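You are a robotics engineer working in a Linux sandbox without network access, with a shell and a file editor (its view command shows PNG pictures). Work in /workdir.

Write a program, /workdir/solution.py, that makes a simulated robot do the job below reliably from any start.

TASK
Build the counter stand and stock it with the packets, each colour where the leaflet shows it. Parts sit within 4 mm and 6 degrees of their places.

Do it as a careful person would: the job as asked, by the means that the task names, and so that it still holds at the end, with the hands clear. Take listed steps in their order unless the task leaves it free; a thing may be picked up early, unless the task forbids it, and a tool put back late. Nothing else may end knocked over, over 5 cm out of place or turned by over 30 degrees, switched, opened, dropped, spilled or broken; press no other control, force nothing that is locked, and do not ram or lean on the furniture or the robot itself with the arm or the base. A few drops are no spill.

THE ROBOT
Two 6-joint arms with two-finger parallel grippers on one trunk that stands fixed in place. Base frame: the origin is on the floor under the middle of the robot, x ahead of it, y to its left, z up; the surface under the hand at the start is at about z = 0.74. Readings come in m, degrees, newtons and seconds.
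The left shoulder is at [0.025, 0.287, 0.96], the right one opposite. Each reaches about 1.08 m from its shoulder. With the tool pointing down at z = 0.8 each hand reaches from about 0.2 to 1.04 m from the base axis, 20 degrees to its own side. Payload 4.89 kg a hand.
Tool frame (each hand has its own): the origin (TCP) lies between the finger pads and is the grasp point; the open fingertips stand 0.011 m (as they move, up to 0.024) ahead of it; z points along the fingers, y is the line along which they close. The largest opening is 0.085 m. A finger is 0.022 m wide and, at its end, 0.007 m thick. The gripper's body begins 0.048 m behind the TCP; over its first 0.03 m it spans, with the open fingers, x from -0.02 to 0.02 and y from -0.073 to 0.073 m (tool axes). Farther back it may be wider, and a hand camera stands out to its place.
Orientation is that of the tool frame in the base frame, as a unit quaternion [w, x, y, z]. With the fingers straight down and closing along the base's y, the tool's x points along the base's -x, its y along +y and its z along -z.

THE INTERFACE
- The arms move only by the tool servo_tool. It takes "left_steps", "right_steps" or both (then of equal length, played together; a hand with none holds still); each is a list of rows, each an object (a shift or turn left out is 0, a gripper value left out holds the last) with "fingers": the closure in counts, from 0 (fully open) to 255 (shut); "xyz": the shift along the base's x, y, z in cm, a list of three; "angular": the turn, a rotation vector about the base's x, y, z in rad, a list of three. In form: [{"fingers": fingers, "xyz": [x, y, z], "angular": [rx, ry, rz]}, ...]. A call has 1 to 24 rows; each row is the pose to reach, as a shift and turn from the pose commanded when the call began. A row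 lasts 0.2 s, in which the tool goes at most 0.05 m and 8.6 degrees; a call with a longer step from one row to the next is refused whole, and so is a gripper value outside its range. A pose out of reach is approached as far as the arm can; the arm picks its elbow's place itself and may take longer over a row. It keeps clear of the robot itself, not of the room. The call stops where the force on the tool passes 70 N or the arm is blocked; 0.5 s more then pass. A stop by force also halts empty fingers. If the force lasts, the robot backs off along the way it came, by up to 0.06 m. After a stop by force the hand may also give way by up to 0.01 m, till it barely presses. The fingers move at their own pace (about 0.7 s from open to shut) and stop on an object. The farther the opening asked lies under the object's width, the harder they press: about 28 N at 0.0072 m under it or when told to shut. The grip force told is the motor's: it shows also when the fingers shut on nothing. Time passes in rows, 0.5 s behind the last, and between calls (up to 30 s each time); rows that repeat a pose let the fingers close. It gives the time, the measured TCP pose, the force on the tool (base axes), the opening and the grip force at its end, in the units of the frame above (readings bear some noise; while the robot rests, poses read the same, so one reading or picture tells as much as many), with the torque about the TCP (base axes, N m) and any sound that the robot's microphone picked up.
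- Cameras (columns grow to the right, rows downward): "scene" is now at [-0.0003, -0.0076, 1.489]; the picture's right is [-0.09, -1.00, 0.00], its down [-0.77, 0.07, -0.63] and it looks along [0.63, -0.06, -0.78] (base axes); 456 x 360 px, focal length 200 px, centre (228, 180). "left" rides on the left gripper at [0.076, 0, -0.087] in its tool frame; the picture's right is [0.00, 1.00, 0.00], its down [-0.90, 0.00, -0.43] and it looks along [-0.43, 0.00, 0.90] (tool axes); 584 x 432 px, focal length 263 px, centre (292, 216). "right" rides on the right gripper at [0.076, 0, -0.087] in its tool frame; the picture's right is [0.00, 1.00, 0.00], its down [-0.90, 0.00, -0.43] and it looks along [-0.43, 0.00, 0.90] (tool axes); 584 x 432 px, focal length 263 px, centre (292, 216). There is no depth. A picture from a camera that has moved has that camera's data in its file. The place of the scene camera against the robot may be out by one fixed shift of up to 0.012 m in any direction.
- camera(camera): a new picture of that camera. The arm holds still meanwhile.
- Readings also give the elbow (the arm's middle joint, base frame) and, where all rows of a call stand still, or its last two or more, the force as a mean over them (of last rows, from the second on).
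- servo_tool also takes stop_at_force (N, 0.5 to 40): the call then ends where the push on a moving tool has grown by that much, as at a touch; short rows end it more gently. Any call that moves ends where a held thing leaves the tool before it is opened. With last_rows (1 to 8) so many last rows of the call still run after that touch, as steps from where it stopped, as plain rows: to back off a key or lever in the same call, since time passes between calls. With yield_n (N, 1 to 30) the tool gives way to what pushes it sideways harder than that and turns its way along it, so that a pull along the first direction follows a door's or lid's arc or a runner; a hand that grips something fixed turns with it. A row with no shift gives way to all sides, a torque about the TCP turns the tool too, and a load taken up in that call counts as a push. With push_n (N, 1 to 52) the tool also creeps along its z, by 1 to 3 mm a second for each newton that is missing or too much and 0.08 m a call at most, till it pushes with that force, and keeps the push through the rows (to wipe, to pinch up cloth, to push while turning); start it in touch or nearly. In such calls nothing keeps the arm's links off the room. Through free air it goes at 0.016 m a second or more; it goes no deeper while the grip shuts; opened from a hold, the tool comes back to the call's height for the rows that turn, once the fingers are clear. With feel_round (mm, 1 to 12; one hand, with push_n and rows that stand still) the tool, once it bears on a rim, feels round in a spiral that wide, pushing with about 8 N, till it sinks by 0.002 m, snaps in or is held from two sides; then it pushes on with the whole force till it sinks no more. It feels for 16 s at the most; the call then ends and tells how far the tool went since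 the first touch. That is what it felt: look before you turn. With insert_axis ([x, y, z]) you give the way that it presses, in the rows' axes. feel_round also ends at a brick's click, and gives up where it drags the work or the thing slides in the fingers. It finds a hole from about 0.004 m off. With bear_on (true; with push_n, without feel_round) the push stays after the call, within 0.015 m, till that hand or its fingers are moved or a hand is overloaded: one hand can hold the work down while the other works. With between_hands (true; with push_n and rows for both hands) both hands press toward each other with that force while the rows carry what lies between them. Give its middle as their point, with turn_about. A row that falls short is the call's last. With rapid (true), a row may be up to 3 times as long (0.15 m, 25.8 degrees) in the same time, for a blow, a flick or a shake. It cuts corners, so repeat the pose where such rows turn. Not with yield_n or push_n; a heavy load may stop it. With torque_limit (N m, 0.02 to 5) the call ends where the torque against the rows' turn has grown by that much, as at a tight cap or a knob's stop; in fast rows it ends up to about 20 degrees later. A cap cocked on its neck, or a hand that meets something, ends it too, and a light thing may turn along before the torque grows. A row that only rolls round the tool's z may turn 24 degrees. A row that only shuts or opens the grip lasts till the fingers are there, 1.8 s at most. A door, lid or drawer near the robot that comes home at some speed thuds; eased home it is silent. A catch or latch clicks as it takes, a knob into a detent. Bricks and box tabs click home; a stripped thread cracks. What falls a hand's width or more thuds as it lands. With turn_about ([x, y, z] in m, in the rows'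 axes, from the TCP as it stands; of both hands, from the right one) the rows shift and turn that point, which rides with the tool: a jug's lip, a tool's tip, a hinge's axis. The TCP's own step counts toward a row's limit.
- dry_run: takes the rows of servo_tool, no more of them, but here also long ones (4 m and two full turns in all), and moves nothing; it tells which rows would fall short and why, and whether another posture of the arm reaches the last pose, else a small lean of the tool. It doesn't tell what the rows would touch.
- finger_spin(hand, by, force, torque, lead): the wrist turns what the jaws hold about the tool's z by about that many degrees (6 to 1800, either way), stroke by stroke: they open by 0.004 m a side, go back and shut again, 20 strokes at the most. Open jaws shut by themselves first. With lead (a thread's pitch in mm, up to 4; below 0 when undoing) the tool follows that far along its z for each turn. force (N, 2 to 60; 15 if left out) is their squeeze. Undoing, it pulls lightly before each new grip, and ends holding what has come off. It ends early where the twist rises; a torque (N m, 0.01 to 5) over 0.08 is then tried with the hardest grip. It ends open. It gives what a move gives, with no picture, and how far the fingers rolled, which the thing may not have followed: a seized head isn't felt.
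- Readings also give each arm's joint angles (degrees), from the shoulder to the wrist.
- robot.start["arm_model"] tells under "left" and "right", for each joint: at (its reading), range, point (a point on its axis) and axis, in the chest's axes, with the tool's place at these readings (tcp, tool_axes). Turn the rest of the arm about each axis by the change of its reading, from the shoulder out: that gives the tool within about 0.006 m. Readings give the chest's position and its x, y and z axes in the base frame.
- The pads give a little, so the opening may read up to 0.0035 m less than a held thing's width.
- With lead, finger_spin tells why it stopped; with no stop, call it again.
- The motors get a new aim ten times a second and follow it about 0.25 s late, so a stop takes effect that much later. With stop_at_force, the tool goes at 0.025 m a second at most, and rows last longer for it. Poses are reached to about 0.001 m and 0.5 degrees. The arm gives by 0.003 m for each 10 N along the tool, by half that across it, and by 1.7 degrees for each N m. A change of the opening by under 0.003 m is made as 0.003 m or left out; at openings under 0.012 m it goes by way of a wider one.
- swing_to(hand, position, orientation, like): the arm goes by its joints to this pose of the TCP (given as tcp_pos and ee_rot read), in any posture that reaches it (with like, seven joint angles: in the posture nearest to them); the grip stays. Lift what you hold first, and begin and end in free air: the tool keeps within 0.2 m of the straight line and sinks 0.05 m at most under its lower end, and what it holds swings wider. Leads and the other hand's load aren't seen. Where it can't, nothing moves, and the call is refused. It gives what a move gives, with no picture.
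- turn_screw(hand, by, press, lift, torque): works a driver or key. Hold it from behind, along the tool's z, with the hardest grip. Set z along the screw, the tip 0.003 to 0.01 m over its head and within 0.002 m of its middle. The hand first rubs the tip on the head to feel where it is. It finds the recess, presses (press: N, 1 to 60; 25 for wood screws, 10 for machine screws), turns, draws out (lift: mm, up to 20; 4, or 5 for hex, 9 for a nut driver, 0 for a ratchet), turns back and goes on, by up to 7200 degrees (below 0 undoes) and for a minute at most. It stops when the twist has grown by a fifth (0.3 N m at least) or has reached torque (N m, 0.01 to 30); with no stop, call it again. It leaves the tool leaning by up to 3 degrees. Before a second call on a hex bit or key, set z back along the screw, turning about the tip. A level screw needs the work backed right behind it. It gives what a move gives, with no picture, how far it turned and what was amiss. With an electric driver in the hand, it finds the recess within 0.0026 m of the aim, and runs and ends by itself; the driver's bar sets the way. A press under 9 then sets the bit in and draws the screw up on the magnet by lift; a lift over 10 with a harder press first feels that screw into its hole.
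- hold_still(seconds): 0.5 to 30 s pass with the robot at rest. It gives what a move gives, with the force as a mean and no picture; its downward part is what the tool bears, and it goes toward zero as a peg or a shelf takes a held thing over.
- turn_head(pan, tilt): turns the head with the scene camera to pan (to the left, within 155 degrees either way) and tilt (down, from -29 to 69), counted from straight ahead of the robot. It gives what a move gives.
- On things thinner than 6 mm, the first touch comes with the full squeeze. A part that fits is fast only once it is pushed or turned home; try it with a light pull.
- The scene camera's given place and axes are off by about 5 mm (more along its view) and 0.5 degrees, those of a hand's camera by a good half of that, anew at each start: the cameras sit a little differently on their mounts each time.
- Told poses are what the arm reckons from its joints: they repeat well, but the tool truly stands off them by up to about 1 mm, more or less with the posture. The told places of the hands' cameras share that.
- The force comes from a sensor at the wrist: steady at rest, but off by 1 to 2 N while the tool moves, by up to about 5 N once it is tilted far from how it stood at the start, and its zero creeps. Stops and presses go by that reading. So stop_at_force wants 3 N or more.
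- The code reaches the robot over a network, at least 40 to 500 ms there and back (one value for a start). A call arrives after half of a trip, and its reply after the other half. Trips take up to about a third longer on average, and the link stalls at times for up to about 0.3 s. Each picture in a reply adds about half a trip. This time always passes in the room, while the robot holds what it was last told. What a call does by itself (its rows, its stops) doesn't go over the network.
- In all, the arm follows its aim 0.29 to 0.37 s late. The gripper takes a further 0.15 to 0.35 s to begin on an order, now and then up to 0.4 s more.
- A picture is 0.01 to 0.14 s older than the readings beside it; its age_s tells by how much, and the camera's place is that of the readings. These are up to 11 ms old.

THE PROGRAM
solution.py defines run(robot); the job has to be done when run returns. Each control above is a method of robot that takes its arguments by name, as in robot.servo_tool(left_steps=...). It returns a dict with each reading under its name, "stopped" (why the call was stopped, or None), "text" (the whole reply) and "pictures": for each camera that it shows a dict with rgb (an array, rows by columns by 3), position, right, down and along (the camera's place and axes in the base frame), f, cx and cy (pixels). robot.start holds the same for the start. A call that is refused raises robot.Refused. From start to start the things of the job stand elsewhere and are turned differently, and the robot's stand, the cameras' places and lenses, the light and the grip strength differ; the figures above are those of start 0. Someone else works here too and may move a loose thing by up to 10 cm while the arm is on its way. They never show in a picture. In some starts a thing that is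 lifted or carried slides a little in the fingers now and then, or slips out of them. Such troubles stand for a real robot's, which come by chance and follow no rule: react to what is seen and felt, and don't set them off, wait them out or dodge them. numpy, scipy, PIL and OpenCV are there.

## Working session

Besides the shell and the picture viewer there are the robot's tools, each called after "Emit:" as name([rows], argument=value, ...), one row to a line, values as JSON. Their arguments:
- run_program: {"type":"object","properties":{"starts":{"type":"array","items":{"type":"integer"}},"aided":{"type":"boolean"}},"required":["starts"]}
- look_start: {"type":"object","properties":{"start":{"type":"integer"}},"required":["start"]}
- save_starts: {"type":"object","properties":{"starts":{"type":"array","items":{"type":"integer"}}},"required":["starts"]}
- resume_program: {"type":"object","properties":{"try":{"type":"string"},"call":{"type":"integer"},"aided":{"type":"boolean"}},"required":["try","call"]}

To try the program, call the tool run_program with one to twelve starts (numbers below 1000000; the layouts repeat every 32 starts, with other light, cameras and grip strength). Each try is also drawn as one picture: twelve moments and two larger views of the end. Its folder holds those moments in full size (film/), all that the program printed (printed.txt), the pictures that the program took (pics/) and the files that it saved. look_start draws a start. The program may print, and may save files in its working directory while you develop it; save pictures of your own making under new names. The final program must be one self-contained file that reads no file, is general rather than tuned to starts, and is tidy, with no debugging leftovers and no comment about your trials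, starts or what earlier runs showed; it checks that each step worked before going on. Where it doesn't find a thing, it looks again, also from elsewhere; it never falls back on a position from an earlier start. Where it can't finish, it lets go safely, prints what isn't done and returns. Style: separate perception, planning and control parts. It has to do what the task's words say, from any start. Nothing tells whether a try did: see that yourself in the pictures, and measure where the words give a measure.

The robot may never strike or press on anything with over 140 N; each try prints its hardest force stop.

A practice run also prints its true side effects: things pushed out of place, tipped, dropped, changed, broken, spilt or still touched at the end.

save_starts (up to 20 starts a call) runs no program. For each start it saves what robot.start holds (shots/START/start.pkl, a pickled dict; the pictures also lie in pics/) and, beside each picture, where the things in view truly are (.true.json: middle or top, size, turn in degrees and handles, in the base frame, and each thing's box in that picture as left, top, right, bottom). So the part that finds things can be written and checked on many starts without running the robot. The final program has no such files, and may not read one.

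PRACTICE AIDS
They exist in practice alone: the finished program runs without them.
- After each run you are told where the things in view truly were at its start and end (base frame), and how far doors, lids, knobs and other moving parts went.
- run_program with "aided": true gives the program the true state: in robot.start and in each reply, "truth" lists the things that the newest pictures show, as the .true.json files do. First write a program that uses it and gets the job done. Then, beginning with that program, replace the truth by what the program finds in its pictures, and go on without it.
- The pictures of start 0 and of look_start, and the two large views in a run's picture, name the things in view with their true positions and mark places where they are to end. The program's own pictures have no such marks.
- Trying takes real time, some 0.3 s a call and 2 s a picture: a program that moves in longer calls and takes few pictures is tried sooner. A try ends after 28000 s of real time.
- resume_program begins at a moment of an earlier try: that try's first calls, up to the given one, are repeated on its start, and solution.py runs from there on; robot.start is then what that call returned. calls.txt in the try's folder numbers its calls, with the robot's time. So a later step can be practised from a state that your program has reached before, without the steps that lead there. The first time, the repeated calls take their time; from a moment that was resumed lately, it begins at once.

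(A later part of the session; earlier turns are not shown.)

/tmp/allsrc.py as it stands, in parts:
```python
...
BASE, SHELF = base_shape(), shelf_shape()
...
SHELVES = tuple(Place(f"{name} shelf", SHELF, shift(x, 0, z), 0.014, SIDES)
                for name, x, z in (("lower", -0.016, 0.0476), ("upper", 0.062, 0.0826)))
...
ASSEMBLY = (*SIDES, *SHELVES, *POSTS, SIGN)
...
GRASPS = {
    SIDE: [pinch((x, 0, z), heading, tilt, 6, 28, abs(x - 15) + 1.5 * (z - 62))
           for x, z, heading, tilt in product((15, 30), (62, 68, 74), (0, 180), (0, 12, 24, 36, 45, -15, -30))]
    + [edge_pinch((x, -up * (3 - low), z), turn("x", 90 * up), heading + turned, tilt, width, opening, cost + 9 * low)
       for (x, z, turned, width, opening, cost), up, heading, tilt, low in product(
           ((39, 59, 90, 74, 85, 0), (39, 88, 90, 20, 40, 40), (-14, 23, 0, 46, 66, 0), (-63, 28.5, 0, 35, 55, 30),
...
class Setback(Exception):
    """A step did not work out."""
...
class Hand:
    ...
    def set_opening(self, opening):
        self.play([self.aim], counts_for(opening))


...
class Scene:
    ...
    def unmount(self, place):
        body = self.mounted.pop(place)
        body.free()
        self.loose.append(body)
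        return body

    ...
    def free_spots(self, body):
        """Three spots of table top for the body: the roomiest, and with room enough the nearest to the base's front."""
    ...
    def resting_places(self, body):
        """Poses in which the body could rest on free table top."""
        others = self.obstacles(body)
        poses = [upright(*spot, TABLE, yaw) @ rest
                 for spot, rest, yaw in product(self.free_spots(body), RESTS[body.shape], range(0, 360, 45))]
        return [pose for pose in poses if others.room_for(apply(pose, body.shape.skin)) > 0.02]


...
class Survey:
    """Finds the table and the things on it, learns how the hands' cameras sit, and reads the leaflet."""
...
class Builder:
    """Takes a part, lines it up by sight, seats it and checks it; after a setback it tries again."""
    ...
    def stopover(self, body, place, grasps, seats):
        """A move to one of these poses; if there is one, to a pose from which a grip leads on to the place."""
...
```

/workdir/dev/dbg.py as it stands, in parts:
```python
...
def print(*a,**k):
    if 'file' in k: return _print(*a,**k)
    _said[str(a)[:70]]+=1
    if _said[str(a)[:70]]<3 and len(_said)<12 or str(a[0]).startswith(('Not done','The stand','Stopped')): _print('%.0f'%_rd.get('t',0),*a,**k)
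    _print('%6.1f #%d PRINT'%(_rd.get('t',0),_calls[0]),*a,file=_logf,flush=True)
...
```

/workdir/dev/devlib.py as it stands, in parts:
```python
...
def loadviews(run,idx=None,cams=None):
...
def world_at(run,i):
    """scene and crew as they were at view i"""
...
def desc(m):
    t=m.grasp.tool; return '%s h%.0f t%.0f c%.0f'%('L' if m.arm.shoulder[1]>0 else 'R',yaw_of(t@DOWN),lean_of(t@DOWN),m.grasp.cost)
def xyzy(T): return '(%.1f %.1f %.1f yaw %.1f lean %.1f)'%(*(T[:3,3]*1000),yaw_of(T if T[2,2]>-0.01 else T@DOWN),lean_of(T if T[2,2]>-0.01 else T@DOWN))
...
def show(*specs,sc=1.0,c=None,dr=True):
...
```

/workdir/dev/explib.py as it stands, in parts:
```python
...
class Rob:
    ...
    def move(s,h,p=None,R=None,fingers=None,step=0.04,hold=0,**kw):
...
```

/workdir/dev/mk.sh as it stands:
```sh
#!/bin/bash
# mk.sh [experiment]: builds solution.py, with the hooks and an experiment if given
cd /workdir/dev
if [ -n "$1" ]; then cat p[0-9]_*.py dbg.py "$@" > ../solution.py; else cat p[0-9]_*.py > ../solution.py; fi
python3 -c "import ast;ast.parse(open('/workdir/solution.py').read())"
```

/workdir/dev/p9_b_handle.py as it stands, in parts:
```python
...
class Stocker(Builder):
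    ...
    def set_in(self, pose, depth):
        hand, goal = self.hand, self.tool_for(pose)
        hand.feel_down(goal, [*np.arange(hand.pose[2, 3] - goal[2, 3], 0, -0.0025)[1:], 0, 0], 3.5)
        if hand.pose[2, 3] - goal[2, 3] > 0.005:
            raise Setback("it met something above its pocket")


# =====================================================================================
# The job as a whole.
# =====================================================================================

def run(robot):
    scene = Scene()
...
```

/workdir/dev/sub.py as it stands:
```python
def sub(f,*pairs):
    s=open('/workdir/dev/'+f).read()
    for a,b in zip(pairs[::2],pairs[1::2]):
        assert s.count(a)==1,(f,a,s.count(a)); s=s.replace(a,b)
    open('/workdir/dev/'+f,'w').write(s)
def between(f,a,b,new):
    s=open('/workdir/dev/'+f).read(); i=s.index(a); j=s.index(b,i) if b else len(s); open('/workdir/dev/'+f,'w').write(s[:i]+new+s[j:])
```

```bash
cd /workdir/dev; cat > t.py <<'E'
exec(open('/workdir/dev/sub.py').read())
sub('p9_b_handle.py','''            raise Setback("it met something above its pocket")
''','''            raise Setback("it met something above its pocket")

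    def let_go(self):
        """Eases the fingers apart by degrees, so that the packet drops straight."""
        for slack in (-0.002, 0.0015):
            self.hand.set_opening(self.move.grasp.width + slack)
        super().let_go()
''')
E
python3 t.py; cat p4_find.py; grep -n "DROP\|PRINT\|SEEK\|find post\|UNCOVER\|RELAY" ../runs/025_start108/log.txt | cut -c1-260 | head -40
```

```text
# =====================================================================================
# Perception, second part: finding the table and the parts.
# =====================================================================================

TABLE_SIZE = np.array([0.8, 1.23])
CELL = 0.002
LAYER = 0.006


def find_table(view):
    """The near right corner of the table top, or None: its outline has green inside and none outside."""
    origin, step, band = np.array([0.0, -1.2]), 0.005, 10
    share, shown = view.flattened(view.tinted(TABLE_GREEN), shift(*origin, TABLE), (280, 460), step)
    inside = np.pad(np.zeros(np.round(TABLE_SIZE / step).astype(int) - 2 * band, np.float32), band, constant_values=1)
    scores = cv2.matchTemplate(share * shown, np.pad(inside, band, constant_values=-1), cv2.TM_CCORR) / inside.sum()
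    cell = np.array(np.unravel_index(scores.argmax(), scores.shape))
    return origin + step * (cell + band) if scores.max() > 0.35 else None


def around(point, radius):
    """A square area, as its lowest and highest x and y."""
    return np.array([point[:2] - radius, point[:2] + radius])


def occupancy(views, masks, tint, corner, cells):
    """For a level grid, how much the views agree that each point has the tint."""
    flats = [view.flattened(view.tinted(tint), shift(*corner), cells, CELL, mask) for view, mask in zip(views, masks)]
    share, shown = (np.array(column) for column in zip(*flats))
    count = shown.sum(0)
    mean = (share * shown).sum(0) / np.maximum(count, 1)
    least = np.where(shown, share, 1).min(0)
    sure = np.minimum(0.4 + 0.3 * count, 1) if len(views) > 1 else 1
    return np.where(count > 0, sure * (mean + least) / 2, 0.3).astype(np.float32)


def template(shape, rest):
    """Points well inside the resting shape, and points just beside it."""
    core = np.concatenate([lattice(*(np.array([low, high]) + np.minimum((high - low) / 2, 0.005) * [[1], [-1]]), 0.01)
                           for low, high in shape.blocks])
    halo = lattice(shape.bounds[0] - 0.01, shape.bounds[1] + 0.01, 0.007)
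    halo = apply(rest, halo[~within(halo, shape.blocks, 0.007) & within(halo, shape.blocks, 0.013)])
    core = apply(rest, core)
    low, high = core[:, 2].min(), core[:, 2].max()
    halo = halo[(halo[:, 2] > low - 0.005) & (halo[:, 2] < high + (0.015 if high - low > 0.02 else 0.005))]
    draw = np.random.default_rng(0)
    far = np.linalg.norm(halo[:, :2] - core[:, :2].mean(0), axis=1) ** 4
    return core[draw.permutation(len(core))[:90]], halo[draw.choice(len(halo), 90, p=far / far.sum())]


def upright_guesses(shape, views, floor, area, count):
    """The scores and poses, upright on the floor within the area, that the colours suit best."""
    pad = int(np.linalg.norm(np.abs(shape.bounds).max(0) + 0.02) / CELL)
    spots = np.ceil((area[1] - area[0]) / CELL).astype(int)
    stride = 1 if shape is POST else 2
    layers = {}

    def layer(index):
        if index not in layers:
            layers[index] = occupancy(views, [view.free for view in views], shape.tint,
                                      (*(area[0] - pad * CELL), TABLE + index * LAYER), spots + 2 * pad)
        return layers[index]

    def mean_at(points):
        cells = np.round((points - TABLE * UP) / [CELL, CELL, LAYER]).astype(int) + [pad, pad, 0]
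        return sum(layer(k)[i:i + spots[0]:stride, j:j + spots[1]:stride] for i, j, k in cells) / len(cells)

    core, halo = template(shape, shift(z=floor))
    yaws = np.arange(0, max(shape.period, 1), 4)
    scores = np.array([mean_at(apply(turn("z", yaw), core)) - 0.8 * mean_at(apply(turn("z", yaw), halo))
                       for yaw in yaws])
    peaks = (scores == maximum_filter(scores, (7, 9, 9), mode=("wrap", "nearest", "nearest"))) & (scores > 0.15)
    found = [(scores[k, i, j], upright(*(area[0] + CELL * stride * np.array([i, j])), floor, yaws[k]))
             for k, i, j in np.argwhere(peaks)]
    return sorted(found, key=lambda guess: -guess[0])[:count]


def tumbled_guesses(shape, views, area, covers, count):
    """The same for any height and any way of lying, by a random search; the covers are blanked out."""
    draw = np.random.default_rng(0)
    flat = min(RESTS[shape], key=lambda rest: apply(rest, shape.middle)[2])
    flat = moved(flat, *-apply(flat, shape.middle))
    core, halo = template(shape, flat)
    points = np.concatenate([core, halo])
    corner, steps = np.r_[area[0], TABLE], np.array([CELL, CELL, LAYER / 2])
    masks, cells = [view.free_of(covers) for view in views], np.ceil((area[1] - area[0]) / CELL).astype(int)
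    volume = np.stack([occupancy(views, masks, shape.tint, corner + height * UP, cells)
                       for height in np.arange(0, 0.2, steps[2])], -1)

    def score(poses):
        spots = (poses[:, :3, :3] @ points.T + poses[:, :3, 3:] - corner[:, None]) / steps[:, None]
        values = map_coordinates(volume, spots.swapaxes(0, 1), order=1)
        sunk = np.clip(-spots[:, 2, :len(core)].min(1), 0, None)
        return values[:, :len(core)].mean(1) - 0.8 * values[:, len(core):].mean(1) - 0.05 * sunk

    size = 24000
    poses = np.tile(np.eye(4), (size, 1, 1))
    tilts = draw.normal(size=(size, 2)) * draw.choice([3, 15, 90], (size, 1)) + 180 * draw.integers(2, size=(size, 2))
    poses[:, :3, :3] = Rotation.from_euler("xyz", np.c_[tilts, draw.uniform(0, 360, size)], degrees=True).as_matrix()
    weights = np.maximum(volume - 0.3, 1e-3).ravel().astype(float) ** 3
    voxels = np.array(np.unravel_index(draw.choice(volume.size, size, p=weights / weights.sum()), volume.shape)).T
    poses[:, :3, 3] = corner + steps * voxels - dot(poses[:, :3, :3], draw.choice(core, size)[:, None, :])
    poses = poses[np.argsort(-score(poses))[:400]]
    scores = score(poses)
    for scale in np.geomspace(1, 0.08, 160):
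        rivals = poses @ twist(scale * sigmas(10, 10, 6, 10, 10, 12) * draw.normal(size=(len(poses), 6)))
        rival_scores = score(rivals)
        better = rival_scores > scores
        poses[better], scores[better] = rivals[better], rival_scores[better]
    found = []
    for index in np.argsort(-scores):
        pose = poses[index] @ flat
        skin = apply(pose, shape.skin)
        if len(found) < count and all(cdist(skin, apply(other, shape.skin)).min(1).max() > 0.02 for _, other in found):
            found.append((scores[index], pose))
    return found


def overlap(a, b):
    """The share of one body that lies in or right at the other."""
    return within(apply(inverse(b.lying) @ a.lying, a.shape.skin), b.shape.blocks, 0.002).mean()


def print_height(body, views):
    """How much paler the upper half of the header's faces is than the lower, where there is no print."""
    total = 0.0
    for view in views:
        face = 0.007 * np.sign(apply(inverse(body.lying), view.pose[:3, 3])[0])
        upper = lattice(np.array([face, -0.1, 0.036]), np.array([face, 0.1, 0.048]), 0.004)
        pixels = np.array([view.project(apply(body.lying, spots)) for spots in (upper, upper - 0.024 * UP)])
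        redness = hues(view.sample(pixels))[0]
        total += (redness[1] - redness[0])[view.shows(pixels[0]) & view.shows(pixels[1])].sum()
    return total


def right_way_round(body, play, views, others):
    """The body, or one of its look-alikes if that suits the views better."""
    rivals = [Body(body.shape, body.pose @ turned) for turned in look_alikes(body.shape)]
    for rival in rivals:
        fit({rival: play}, views, others, sway=ROUGH)
    return max([body, *rivals], key=lambda one: print_height(one, views) if one.shape is HEADER else one.merit)


def by_its_ends(post, views, covers):
    """The post's pose, slid along itself or turned end over end to suit the width that the views show along it."""
    stations, slides = np.arange(-50, 183), np.arange(-35, 36)
    along = stations - slides[:, None]
    profiles = np.interp([along, 132 - along], (-1, 1, 114, 116, 131, 133), (0, 1, 1, 0.62, 0.62, 0))
    misfits = 0.03 * np.abs(slides) + [[0], [1]]
    for view in views:
        x, y, _ = apply(inverse(post.pose), view.pose[:3, 3])
        strip = post.pose @ turn("z", np.degrees(np.arctan2(y, x))) @ turn("y", -90) @ shift(stations[0] * MM, -0.011)
        share, shown = view.flattened(view.tinted(WOOD), strip, (len(stations), 23), MM, view.free_of(covers))
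        widths, seen = share.sum(1), shown.all(1)
        shaft = widths[seen & (np.abs(stations - 66) < 45)]
        if len(shaft) > 15 and np.median(shaft) > 8:
            misfits = misfits + np.abs(profiles - widths / np.median(shaft))[..., seen].sum(-1)
    flipped, slide = np.unravel_index(misfits.argmin(), misfits.shape)
    return post.pose @ shift(z=slides[slide] * MM) @ (look_alikes(POST)[0] if flipped else np.eye(4))


def find_parts(shape, guesses, play, views, count, known=(), fixtures=()):
    """Up to count bodies of the shape, other than the known ones, whose edges the views bear out."""
    tried, found, others = [], [], [*known, *fixtures]
    for score, pose in guesses:
        body = Body(shape, pose)
        if all(overlap(body, other) < 0.5 for other in known):
            fit({body: play}, views, others, sway=ROUGH)
            if body.seen > 40:
                tried.append((body.matched + score, body))
    for merit, body in sorted(tried, key=lambda entry: -entry[0]):
        apart = all(overlap(body, other) < 0.4 for other in [*found, *known])
        if len(found) < count and apart and merit > (1.3 if shape is POST else 0.95):
            found.append(right_way_round(body, play, views, others))
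    return [body for body in found if body.matched > 0.35]
41:  41.9 #24    find post [0, 1, 2, 3, 4, 5, 6, 7, 8, 9, 10] 1.3s [('(877.9 348.6 742.8 yaw 0.0 lean 0.1)', np.float64(0.83)), ('(877.2 389.0 742.7 yaw 0.0 lean 0.2)', np.float64(0.78))] guesses [0.92, 0.89, 0.58, 0.48, 0.48, 0.38, 0.37, 0.36, 0.36, 0.36]
368: 286.3 #151 DROP post
372: 291.4 #151 PRINT right post: the post slipped out of the left hand
377: 292.5 #152 SEEK post
389: 314.2 #161    find post [55, 56, 57, 58] 0.3s [('(827.4 101.2 937.3 yaw -111.1 lean 69.3)', np.float64(0.69))] guesses [0.69, 0.68, 0.68, 0.68, 0.68, 0.68, 0.68, 0.68, 0.67, 0.67]
421: 359.5 #188    find post [55, 56, 57, 58, 62, 63, 64, 65, 66, 67, 68, 69, 70, 71] 0.8s [] guesses [0.97, 0.93, 0.93, 0.93, 0.93, 0.93, 0.92, 0.92, 0.91, 0.9]
444: 387.3 #198 SEEK post
455: 405.8 #207    find post [76, 77, 78, 79] 0.6s [('(827.9 105.6 929.3 yaw -121.1 lean 66.7)', np.float64(0.77)), ('(852.3 228.1 889.7 yaw 64.4 lean 76.2)', np.float64(0.62)), ('(929.3 214.3 881.7 yaw -153.1 lean 70.9)', np.float64(0.62))] guesses [0.94, 0.9
504: 477.8 #247    find post [76, 77, 78, 79, 89, 90, 91, 92, 93, 94, 95, 96, 97, 98] 1.0s [('(538.0 516.1 824.3 yaw 49.2 lean 34.3)', np.float64(0.53)), ('(532.1 513.5 856.4 yaw 66.9 lean 56.8)', np.float64(0.58))] guesses [0.89, 0.89, 0.87, 0.86, 0.85, 0.85,
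521: 506.7 #259 UNCOVER
522: 506.7 #259 RELAY shelf upper shelf
532: 525.2 #265 SEEK post
542: 539.9 #273    find post [106, 107, 108, 109] 0.3s [] guesses [0.69, 0.69, 0.69, 0.68, 0.68, 0.68, 0.68, 0.68, 0.67, 0.67]
564: 566.0 #293    find post [106, 107, 108, 109, 110, 111, 112, 113, 114, 115, 116, 117, 118, 119] 0.9s [] guesses [0.97, 0.95, 0.94, 0.94, 0.93, 0.92, 0.92, 0.91, 0.91, 0.9]
565: 566.0 #293 UNCOVER
566: 566.0 #293 RELAY shelf lower shelf
578: 595.7 #300 SEEK post
590: 617.1 #309    find post [121, 122, 123, 124] 0.3s [] guesses [0.68, 0.68, 0.68, 0.68, 0.68, 0.68, 0.68, 0.67, 0.67, 0.67]
612: 644.2 #329    find post [121, 122, 123, 124, 125, 126, 127, 128, 129, 130, 131, 132, 133, 134] 1.0s [] guesses [0.97, 0.94, 0.94, 0.94, 0.94, 0.92, 0.91, 0.91, 0.9, 0.9]
613: 644.2 #329 UNCOVER
616: 644.2 #329 PRINT right post: the post was not found
623: 655.0 #330 SEEK post
635: 674.5 #339    find post [135, 136, 137, 138] 0.4s [('(827.2 91.7 939.0 yaw -118.4 lean 70.3)', np.float64(0.64))] guesses [0.69, 0.68, 0.68, 0.68, 0.68, 0.68, 0.68, 0.68, 0.68, 0.68]
667: 719.9 #366    find post [135, 136, 137, 138, 142, 143, 144, 145, 146, 147, 148, 149, 150, 151] 0.7s [] guesses [0.98, 0.94, 0.94, 0.92, 0.92, 0.92, 0.9, 0.9, 0.9, 0.89]
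668: 719.9 #366 UNCOVER
670: 719.9 #366 PRINT lower shelf: the post was not found
677: 728.5 #367 SEEK post
689: 747.9 #376    find post [152, 153, 154, 155] 0.4s [('(841.2 212.5 890.9 yaw -101.9 lean 67.6)', np.float64(0.68))] guesses [0.69, 0.68, 0.68, 0.68, 0.68, 0.68, 0.68, 0.68, 0.67, 0.67]
721: 793.1 #403    find post [152, 153, 154, 155, 159, 160, 161, 162, 163, 164, 165, 166, 167, 168] 0.6s [] guesses [0.97, 0.95, 0.94, 0.93, 0.92, 0.91, 0.91, 0.91, 0.9, 0.9]
722: 793.1 #403 UNCOVER
724: 793.1 #403 PRINT lower shelf: the post was not found
731: 801.6 #404 SEEK post
743: 820.8 #413    find post [169, 170, 171, 172] 0.2s [] guesses [0.69, 0.68, 0.68, 0.68, 0.68, 0.68, 0.68, 0.68, 0.68, 0.67]
765: 847.4 #433    find post [169, 170, 171, 172, 173, 174, 175, 176, 177, 178, 179, 180, 181, 182] 0.9s [] guesses [0.97, 0.94, 0.94, 0.92, 0.92, 0.91, 0.91, 0.9, 0.9, 0.9]
766: 847.4 #433 UNCOVER
768: 847.4 #433 PRINT lower shelf: the post was not found
792: 874.8 #443 SEEK post
802: 891.4 #451    find post [187, 188, 189, 190] 0.3s [] guesses [0.69, 0.68, 0.68, 0.68, 0.68, 0.68, 0.68, 0.68, 0.67, 0.67]
824: 919.2 #471    find post [187, 188, 189, 190, 191, 192, 193, 194, 195, 196, 197, 198, 199, 200] 1.1s [('(965.0 516.6 882.4 yaw -77.9 lean 90.2)', np.float64(0.41))] guesses [0.97, 0.94, 0.94, 0.93, 0.92, 0.91, 0.91, 0.9, 0.9, 0.9]
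833: 937.1 #477 UNCOVER
```

```bash
cd /workdir/dev; sed -n 1,340p p3_fit.py
```

```text
# =====================================================================================
# The gripper's outline, in the tool frame.
# =====================================================================================

def tip_of(opening):
    """How far the fingertips stand ahead of the TCP at this opening."""
    return float(np.interp(opening, [0, 0.02, 0.04, 0.06, 0.085], [0.024, 0.0235, 0.0215, 0.018, 0.011]))


def gripper_hulls(opening):
    """Corners of convex pieces that cover what a hand's camera sees of its own gripper."""
    half, tip = opening / 2, tip_of(opening)
    hulls = [list(product((-0.02, 0.02), (-0.024, 0.024), (-0.07, -0.048)))]
    for side in (-1, 1):
        def corners(depth, across, along):
            return list(product((-depth, depth), side * np.array(across), along))
        end = corners(0.011, (half, half + 0.007), [tip])
        back = corners(0.011, (half, half + 0.013), [tip - 0.007])
        root = corners(0.011, (half, half + 0.013), [tip - 0.036])
        joint = corners(0.014, (half + 0.002, half + 0.032), (tip - 0.046, tip - 0.052))
        links = (corners(0.019, (half, half + 0.012), [tip - 0.052]) + corners(0.019, (0.006, 0.02), [-0.076])
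                 + corners(0.016, [0.064 + 0.12 * opening], [-0.06 - 0.33 * opening]))
        hulls += [end + back + root, root + joint, joint + links]
    return [np.array(corners) for corners in hulls]


@cache
def gripper_spheres(opening):
    """Rows of x, y, z and radius that fill the gripper and its camera."""
    half, tip = opening / 2 / MM, tip_of(opening) / MM
    knuckle, crank = np.array([half + 22, tip - 53]), np.array([56 + 0.12 * half, -63 - 0.52 * half])
    finger = [(x, half + 3.5, tip - 3.5, 3.5) for x in (-7.8, 0, 7.8)]
    finger += [(x, half + 6.5, tip - back, 6.5) for x in (-5, 5) for back in (13, 23, 33)]
    finger += [(x, *spot) for x in (-5, 5) for spot in ((half + 9, tip - 46, 9), (*knuckle, 12))]
    finger += [(0, *(knuckle + share * (crank - knuckle)), 17) for share in (0.5, 1)]
    finger += [(x, half / 2 + 10, tip / 2 - 62, 10) for x in (-10, 10)] + [(0, 12, -68, 20), (0, 22, -90, 24)]
    body = [(0, 0, z, 41) for z in (-130, -170, -210)]
    body += [(85, 0, -98, 24), (55, 0, -114, 12), (-43, 0, -96, 22), (-43, 0, -110, 22)]
    return np.concatenate([finger, np.array(finger) * [1, -1, 1, 1], body]) * MM


# =====================================================================================
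# Perception, first part: pictures, and fitting the parts' edges to them.
# =====================================================================================

MOUNT = shift(0.0763, 0, -0.0866) @ turn("y", -25.49) @ turn("z", 90)


class Camera:
    """A camera, how it truly sits against the place that the robot tells, and its colour cast."""

    def __init__(self, name):
        self.name, self.error, self.gain = name, np.eye(4), None

    def balanced(self, image):
        """The image without the cast, which the first picture of the table top, the greenest wide area, tells."""
        if self.gain is None:
            both = np.stack(hues(cv2.blur(image, (7, 7))), -1)
            greenness = (both[..., 1] - both[..., 0]) * (np.abs(both - TABLE_HUES).max(-1) < 0.14) * (image[..., 1] > 60)
            level = np.percentile(greenness, 97)
            if level < 0.16:
                return image
            red, yellow = TABLE_HUES - np.median(both[greenness > level - 0.07], axis=0)
            self.gain = np.exp([red, 0, -yellow]).astype(np.float32)
        return image * self.gain


class View:
    """One picture. From a hand, it comes with both tools' poses, its own opening and the other arm."""

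    def __init__(self, camera, picture, tools=None, opening=None, other_arm=()):
        self.camera, self.tools = camera, dict(tools or {})
        self.told = shift(*picture["position"])
        axes = np.array([picture["right"], picture["down"], picture["along"]]).T
        self.told[:3, :3] = Rotation.from_matrix(axes).as_matrix()
        self.focal, self.centre = picture["f"], np.array([picture["cx"], picture["cy"]]) - 0.5
        self.image = camera.balanced(cv2.GaussianBlur(picture["rgb"].astype(np.float32), (0, 0), 0.6))
        self.free = np.ones(self.image.shape[:2], np.uint8)
        self._tinted = {}
        if tools:
            tool = self.told @ inverse(MOUNT)
            tool[:3, 3] = tools[camera.name][:3, 3]
            self.tools[camera.name], self.told = tool, tool @ MOUNT
            self._mask_robot(tool, opening, other_arm)

    @property
    def pose(self):
        return self.told @ self.camera.error

    def pixels(self, local):
        return self.focal * local[..., :2] / np.maximum(local[..., 2:], 1e-3) + self.centre

    def project(self, points):
        return self.pixels(apply(inverse(self.pose), points))

    def sample(self, pixels):
        grid = np.asarray(pixels, np.float32)
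        return cv2.remap(self.image, grid[..., 0], grid[..., 1], cv2.INTER_LINEAR)

    def tinted(self, tint):
        if tint not in self._tinted:
            self._tinted[tint] = tint(self.image).astype(np.float32)
        return self._tinted[tint]

    def flattened(self, image, frame, cells, step, free=None):
        """The image laid on a grid in the frame's x-y plane (rows along x), and where it shows."""
        plane = (inverse(self.pose) @ frame)[:3][:, [1, 0, 3]] * [step, step, 1]
        lens = np.array([[self.focal, 0, self.centre[0]], [0, self.focal, self.centre[1]], [0, 0, 1]])
        flat, shown = (cv2.warpPerspective(picture, lens @ plane, (int(cells[1]), int(cells[0])),
                                           flags=cv2.INTER_LINEAR | cv2.WARP_INVERSE_MAP)
                       for picture in (image, self.free if free is None else free))
        depth = np.add.outer(plane[2, 1] * np.arange(cells[0]), plane[2, 0] * np.arange(cells[1]))
        return flat, (shown > 0) & (depth + plane[2, 2] > 0.03)

    def shows(self, pixels):
        columns, rows = np.round(np.clip(pixels, -9, 9999)).astype(int).T
        height, width = self.free.shape
        inside = (columns > 3) & (columns < width - 4) & (rows > 3) & (rows < height - 4)
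        return inside & (self.free[rows.clip(0, height - 1), columns.clip(0, width - 1)] > 0)

    def free_of(self, bodies):
        """The pixels that show neither the robot nor these bodies."""
        free = self.free.copy()
        for body in bodies:
            for corners in body.shape.blocks:
                self._blank(free, apply(body.pose_with(self.tools), lattice(*corners, 0.07)))
        return free

    def _blank(self, mask, points):
        local = apply(inverse(self.pose), points)
        pixels = self.pixels(local[local[:, 2] > 0])
        if len(pixels) > 2:
            cv2.fillConvexPoly(mask, cv2.convexHull(np.round(pixels.clip(-3e4, 3e4)).astype(np.int32)), 0)

    def _mask_robot(self, tool, opening, other_arm):
        for corners in gripper_hulls(opening):
            self._blank(self.free, apply(tool, corners))
        for *centre, radius in other_arm:
            local = apply(inverse(self.pose), centre)
            if local[2] > 0.4 * np.linalg.norm(local):
                size = self.focal * radius * np.linalg.norm(local) / local[2] ** 2
                cv2.circle(self.free, self.pixels(local).round().astype(int).tolist(), round(size), 0, -1)
        self.free = cv2.erode(self.free, np.ones((7, 7), np.uint8))


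@dataclass(eq=False)
class Body:
    """A thing and its pose: in the robot's frame, on another body, or in the named hand's tool frame.

    Of a lost one, the pose is the last one known.
    """
    shape: Shape
    pose: np.ndarray
    parent: "Body" = None
    holder: str = None
    lost: bool = False
    seen: int = 0
    matched: float = 0.0

    def pose_with(self, tools):
        if self.holder is not None:
            return tools[self.holder] @ self.pose
        return self.pose if self.parent is None else self.parent.pose @ self.pose

    @property
    def merit(self):
        """How much the last fit spoke for the pose."""
        return self.seen * (self.matched - 0.4)

    @property
    def lying(self):
        """The pose in the robot's frame, of a body that isn't held."""
        return self.pose_with({})

    @property
    def centre(self):
        return apply(self.lying, self.shape.middle)

    def free(self, tools=None):
        """Takes the body off its parent or out of its hand, where it is."""
        self.pose, self.parent, self.holder = self.pose_with(tools), None, None


def hidden(points, eye, bodies, tools):
    """Which points the bodies hide from the eye."""
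    result = np.zeros(len(points), bool)
    for body in bodies if len(points) else ():
        to_body = inverse(body.pose_with(tools))
        start = apply(to_body, points)
        way = apply(to_body, eye) - start
        way = np.where(np.abs(way) < 1e-9, 1e-9, way)[:, None, :]
        low = (body.shape.opaque[:, 0] + 1e-4 - start[:, None, :]) / way
        high = (body.shape.opaque[:, 1] - 1e-4 - start[:, None, :]) / way
        enter, leave = np.minimum(low, high).max(2), np.maximum(low, high).min(2)
        result |= ((leave > enter) & (leave > 0.002) & (enter < 1)).any(1)
    return result


@dataclass
class EdgeMatch:
    points: np.ndarray
    normals: np.ndarray
    targets: np.ndarray
    weights: np.ndarray


def visible_edges(body, view, others):
    """The body's edge samples in view: points, their pixels and the outward image normals.

    An outline doesn't show against a body of the same colour behind it.
    """
    pose = body.pose_with(view.tools)
    to_camera = inverse(view.pose) @ pose
    points, tangents, outward = body.shape.edges(inverse(to_camera)[:3, 3], pose[2, :3])
    local = apply(to_camera, points)
    pixels = view.pixels(local)
    along = view.pixels(apply(to_camera, points + MM * tangents)) - pixels
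    away = view.pixels(apply(to_camera, points + MM * outward)) - pixels
    normals = unit(along[:, ::-1] * [1, -1])
    normals *= np.sign((normals * away).sum(1))[:, None]
    keep = (local[:, 2] > 0.03) & view.shows(pixels)
    keep &= np.linalg.norm(along, axis=1) > 0.25 * MM * view.focal / np.maximum(local[:, 2], 0.03)
    bodies = [body] + [other for other in others if other is not body]
    keep[keep] = ~hidden(apply(pose, points[keep]), view.pose[:3, 3], bodies, view.tools)
    if body.shape.tint is CRIMSON:
        alike, spots = [other for other in bodies[1:] if other.shape.tint is CRIMSON], apply(pose, points[keep])
        keep[keep] = ~hidden(spots, 2 * spots - view.pose[:3, 3], alike, view.tools)
    return points[keep], pixels[keep], normals[keep]


def match_edges(body, view, others, reach):
    """Looks across each edge sample, up to reach pixels, for the edge in the picture."""
    points, pixels, normals = visible_edges(body, view, others)
    if not len(points):
        return None
    offsets = np.arange(-reach - 1.5, reach + 1.51, 0.5)
    colours = view.sample(pixels[:, None, :] + offsets[None, :, None] * normals[:, None, :])
    fall = body.shape.edge_strength(points, colours)
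    before, here, after = fall[:, :-2], fall[:, 1:-1], fall[:, 2:]
    places = offsets[2:-2]
    merit = np.where((here >= before) & (here > after), here, 0) / (1 + (places / reach) ** 2)
    best = merit.argmax(1)
    rows = np.arange(len(points))
    a, b, c = before[rows, best], here[rows, best], after[rows, best]
    place = places[best] + 0.25 * (c - a) / np.maximum(2 * b - a - c, 1e-3)
    strength = np.where(merit[rows, best] > 0, b, 0)
    weights = np.clip((strength - 2.5) / 8.0, 0, 1)
    return EdgeMatch(points, normals, pixels + np.clip(place, -reach, reach)[:, None] * normals, weights)


def edge_errors(match, body, view):
    """Pixel errors across the edges, and how twists of the body, its parent and the camera change them."""
    to_camera = inverse(view.pose) @ body.pose_with(view.tools)
    local = apply(to_camera, match.points)
    errors = ((view.pixels(local) - match.targets) * match.normals).sum(1)
    depth = np.maximum(local[:, 2:], 0.01)
    slope = view.focal / depth * np.c_[match.normals, -(match.normals * local[:, :2]).sum(1) / depth[:, 0]]
    own = slope @ to_camera[:3, :3]
    above = own @ body.pose[:3, :3].T
    return errors, {body: np.c_[own, np.cross(match.points, own)],
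                    body.parent: np.c_[above, np.cross(apply(body.pose, match.points), above)],
                    view.camera: -np.c_[slope, np.cross(local, slope)]}


def sigmas(x=0.0, y=0.0, z=0.0, roll=0.0, pitch=0.0, yaw=0.0):
    """How far (mm, degrees) a pose may be from its guess, along and about its own axes."""
    return np.r_[np.array([x, y, z]) * MM, np.radians([roll, pitch, yaw])]


ROUGH = sigmas(2.5, 2.5, 2.5, 0.4, 0.4, 0.4)
STEADY = sigmas(0.4, 0.4, 0.4, 0.08, 0.08, 0.08)


def fit(freedoms, views, others=(), reaches=(7, 5, 3, 2, 2), cameras=(), sway=STEADY, anchor=None):
    """Fits the poses of bodies, and the errors of cameras, to the edges in the views.

    freedoms maps each body to its sigmas; sway is how far the told pose of each view but the
    anchor may be out. Each body is left with the count of its samples in view and the share
    of them that met an edge.
    """
    bodies = list(freedoms)
    everything = bodies + [other for other in others if other not in freedoms]
    column = {thing: slice(6 * i, 6 * i + 6) for i, thing in enumerate(bodies + list(cameras) + list(views))}
    prior = np.concatenate([freedoms[body] for body in bodies] + [sigmas(3, 3, 3, 0.5, 0.5, 0.5)] * len(cameras)
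                           + [sway * (view is not anchor) for view in views])
    stiffness = 1 / np.maximum(prior, 1e-8) ** 2
    start = {body: body.pose for body in bodies} | {camera: camera.error for camera in cameras}
    told = {view: view.told for view in views}
    state = np.zeros(len(prior))
    for reach in reaches:
        matches = [(body, view, match_edges(body, view, everything, reach)) for view in views for body in bodies]
        for _ in range(3):
            normal, slope = np.diag(stiffness), stiffness * state
            tally = {body: np.zeros(2) for body in bodies}
            for body, view, match in (entry for entry in matches if entry[2] is not None):
                errors, changes = edge_errors(match, body, view)
                changes[view] = changes[view.camera]
                things = [thing for thing in changes if thing in column]
                places = np.r_[tuple(column[thing] for thing in things)]
                rows = np.hstack([changes[thing] for thing in things])
                weights = match.weights / (1 + (errors / (0.25 * reach)) ** 2)
                normal[np.ix_(places, places)] += rows.T @ (rows * weights[:, None])
                slope[places] += rows.T @ (errors * weights)
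                tally[body] += len(errors), ((np.abs(errors) < 1.2) & (match.weights > 0.15)).sum()
            state = state - np.linalg.solve(normal, slope)
            for body in bodies:
                body.pose = start[body] @ twist(state[column[body]])
            for camera in cameras:
                camera.error = start[camera] @ twist(state[column[camera]])
            for view in views:
                view.told = told[view] @ twist(state[column[view]])
    for view in views:
        view.told = told[view]
    for body in bodies:
        body.seen, body.matched = int(tally[body][0]), tally[body][1] / max(tally[body][0], 1)


def fit_widely(body, play, views, others, **options):
    """Fits one body; if much of it meets no edge, again from scattered guesses, and keeps the best.

    The guesses for a held body are slid along the pads and swung about the grasp point.
    """
    def outcome(pose):
        body.pose = pose
        fit({body: play}, views, others, **options)
        return body.merit, body.pose, body.seen, body.matched

    start, scatter = body.pose, np.random.default_rng(0).normal(size=(40, 6))
    best = outcome(start)
    if body.seen > 20 and body.matched < 0.8:
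        swings = body.holder is not None and body.shape not in PACKETS
        guesses = twist(sigmas(10, 0, 10, 0, 15) * scatter) @ start if swings else start @ twist(2 * play * scatter)
        rival = max(map(outcome, guesses), key=lambda result: result[0])
        if rival[0] > best[0] + 0.12 * best[2]:
            best = rival
    _, body.pose, body.seen, body.matched = best
```

```bash
cd /workdir/dev; cat > t.py <<'E'
exec(open('/workdir/dev/devlib.py').read())
show(('025:108',[55,56,57,58,121,122]),sc=1.0,dr=False,c=3)
V,_=loadviews('025:108',[55,121])
for v in V.values(): print([t for t in v.truth if 'post' in t['name']])
E
python3 t.py
```

```text
[{'name': 'sign post', 'centre': [0.883, 0.39, 0.81], 'size': [0.012, 0.012, 0.133], 'yaw': -91.0, 'tilt': 0, 'foot_top_z': [0.744, 0.877]}, {'name': 'sign post', 'centre': [0.838, 0.015, 0.76], 'size': [0.012, 0.012, 0.133], 'yaw': -38.0, 'tilt': 90, 'foot_top_z': [0.753, 0.767]}]
[{'name': 'sign post', 'centre': [0.883, 0.39, 0.81], 'size': [0.012, 0.012, 0.133], 'yaw': -91.0, 'tilt': 0, 'foot_top_z': [0.744, 0.877]}, {'name': 'sign post', 'centre': [0.838, 0.015, 0.76], 'size': [0.012, 0.012, 0.133], 'yaw': -38.0, 'tilt': 90, 'foot_top_z': [0.753, 0.767]}]
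```

View /workdir/dev/a.png

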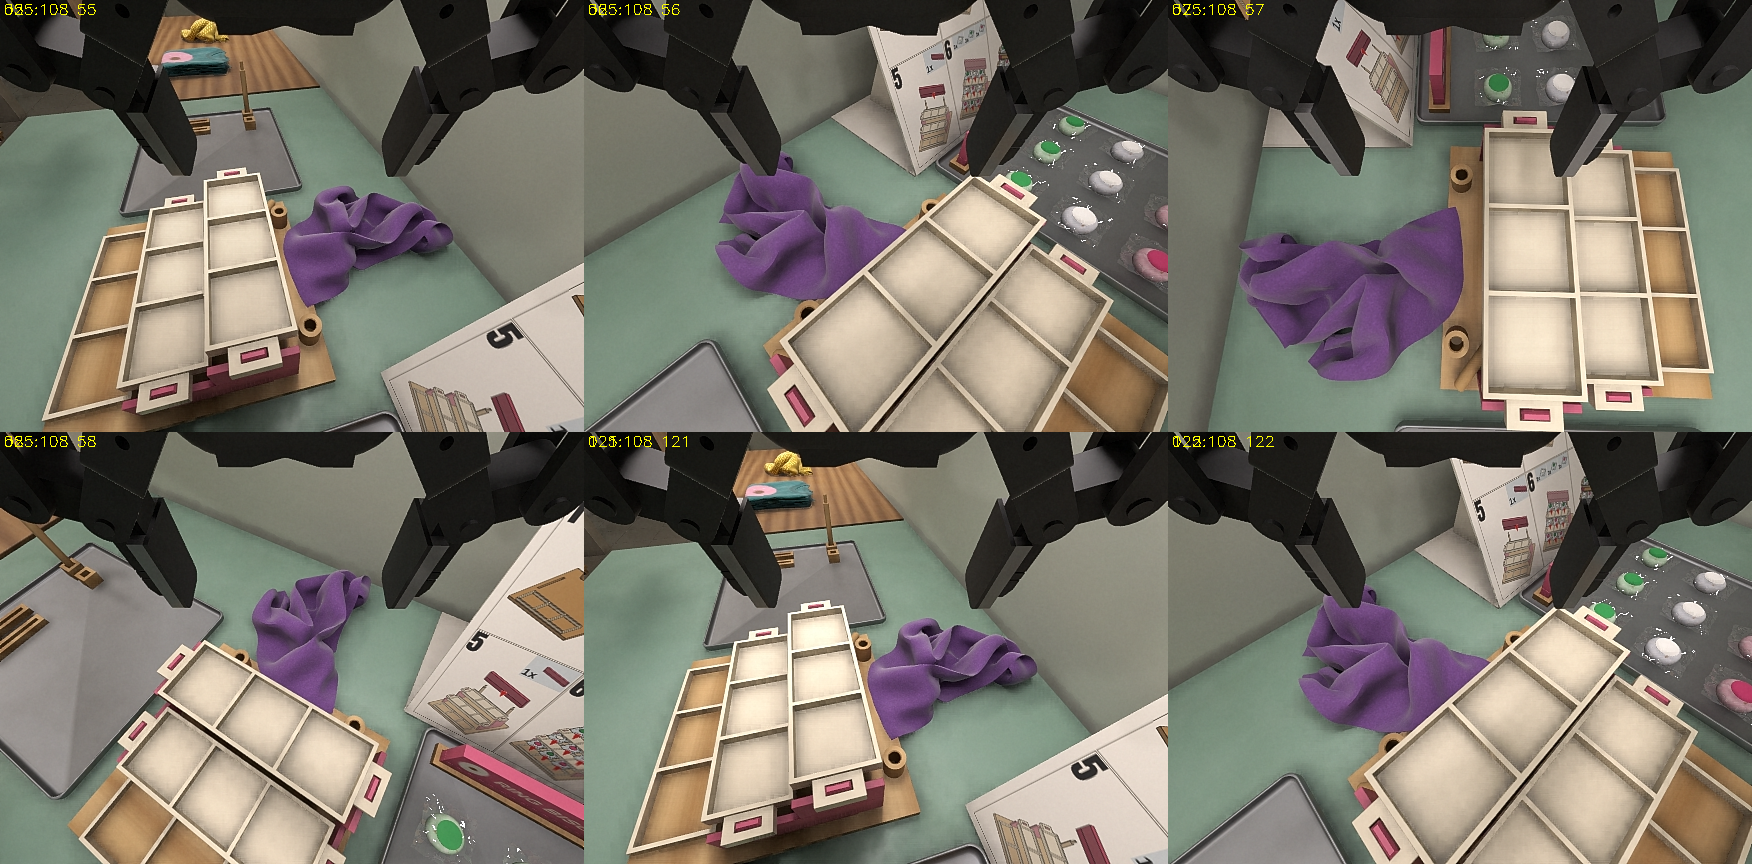

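```bash
cd /workdir/dev; sed -n 518,534p ../runs/025_start108/log.txt | cut -c1-200; cat > t.py <<'E'
exec(open('/workdir/dev/devlib.py').read())
scene,crew,v=world_at('025:108',101)
B=Builder(crew,Survey(crew)); B.places=ASSEMBLY
body=scene.unmount(SHELVES[1])
print(scene.free_spots(body), len(scene.resting_places(body)))
mv=B.stopover(body,SHELVES[1],GRASPS[SHELF],scene.resting_places(body)); print(mv and (desc(mv),xyzy(mv.seat)))
E
python3 t.py
```

```text
 506.7 #258   L 11 f 0  (572.9 453.7 1050.6 yaw 0.1 lean 16.7) d [-0.16 -0.16  0.27] F [-0.3 -0.3  0.5] w 85.2 g 0.0
 506.7 #259    view 104 left
 506.7 #259    wide [102, 103, 104] 2.3s post  (530.7 513.0 855.3 yaw 66.9 lean 56.8) by [-1.53  0.94 -0.   -0.01 -0.02 -0.  ] seen 277 m 0.04
 506.7 #259 UNCOVER
 506.7 #259 RELAY shelf upper shelf
 506.7 #259 DRAG 
 516.1 #260   R 9 f 255  (821.0 -60.8 882.8 yaw 44.7 lean 0.3) d [-0.08 -0.24  0.03] F [ 0.  -0.3  0.7] w 0.0 g 28.5
 516.1 #261    view 105 right
 516.1 #261    fit [105] 0.0s
 516.1 #261        shelf  (820.7 -60.5 823.7 yaw -1.3 lean 0.1) by [-0.41  0.04 -0.02  0.05 -0.09  0.08] seen 336 m 0.95
 517.4 #262   R 2 f None  (820.9 -60.7 883.1 yaw 45.2 lean 0.3) d [ 0.29 -0.17  0.35] F [-0.5  0.6  0.7] w 0.0 g 28.2
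 518.9 #263   R 4 f None  (821.0 -60.8 868.2 yaw 45.2 lean 0.4) d [ 0.39 -0.26  0.45] F [0.6 0.5 1.4] w 0.0 g 28.9
 523.8 #264   R 21 f None {'stop_at_force': 3} (820.3 -60.5 857.5 yaw 45.2 lean 0.4) d [-0.31  0.04  0.25] F [0.  0.3 1.3] M [-0.05, -0.01, 0.03] w 0.0 g 28.7
 525.2 #265   R 4 f None  (820.2 -60.6 877.0 yaw 45.2 lean 0.4) d [-0.41 -0.06 -0.25] F [0.  0.5 0.5] w 0.0 g 29.1
 525.2 #265 SEEK post
 527.4 #266   R 7 f 0  (852.9 -150.5 1000.2 yaw 74.9 lean 17.9) d [-0.16  0.21  0.47] F [-0.2  0.6  1.3] w 84.8 g 0.0
 527.4 #267    view 106 right
[array([ 0.49, -0.03]), array([0.49, 0.13]), array([ 0.47, -0.19])] 20
('R h90 t0 c0', '(485.0 -35.0 740.0 yaw 0.0 lean 0.0)')
```

```bash
cd /workdir/dev; ./mk.sh e_post.py
```

```text
(no output)
```

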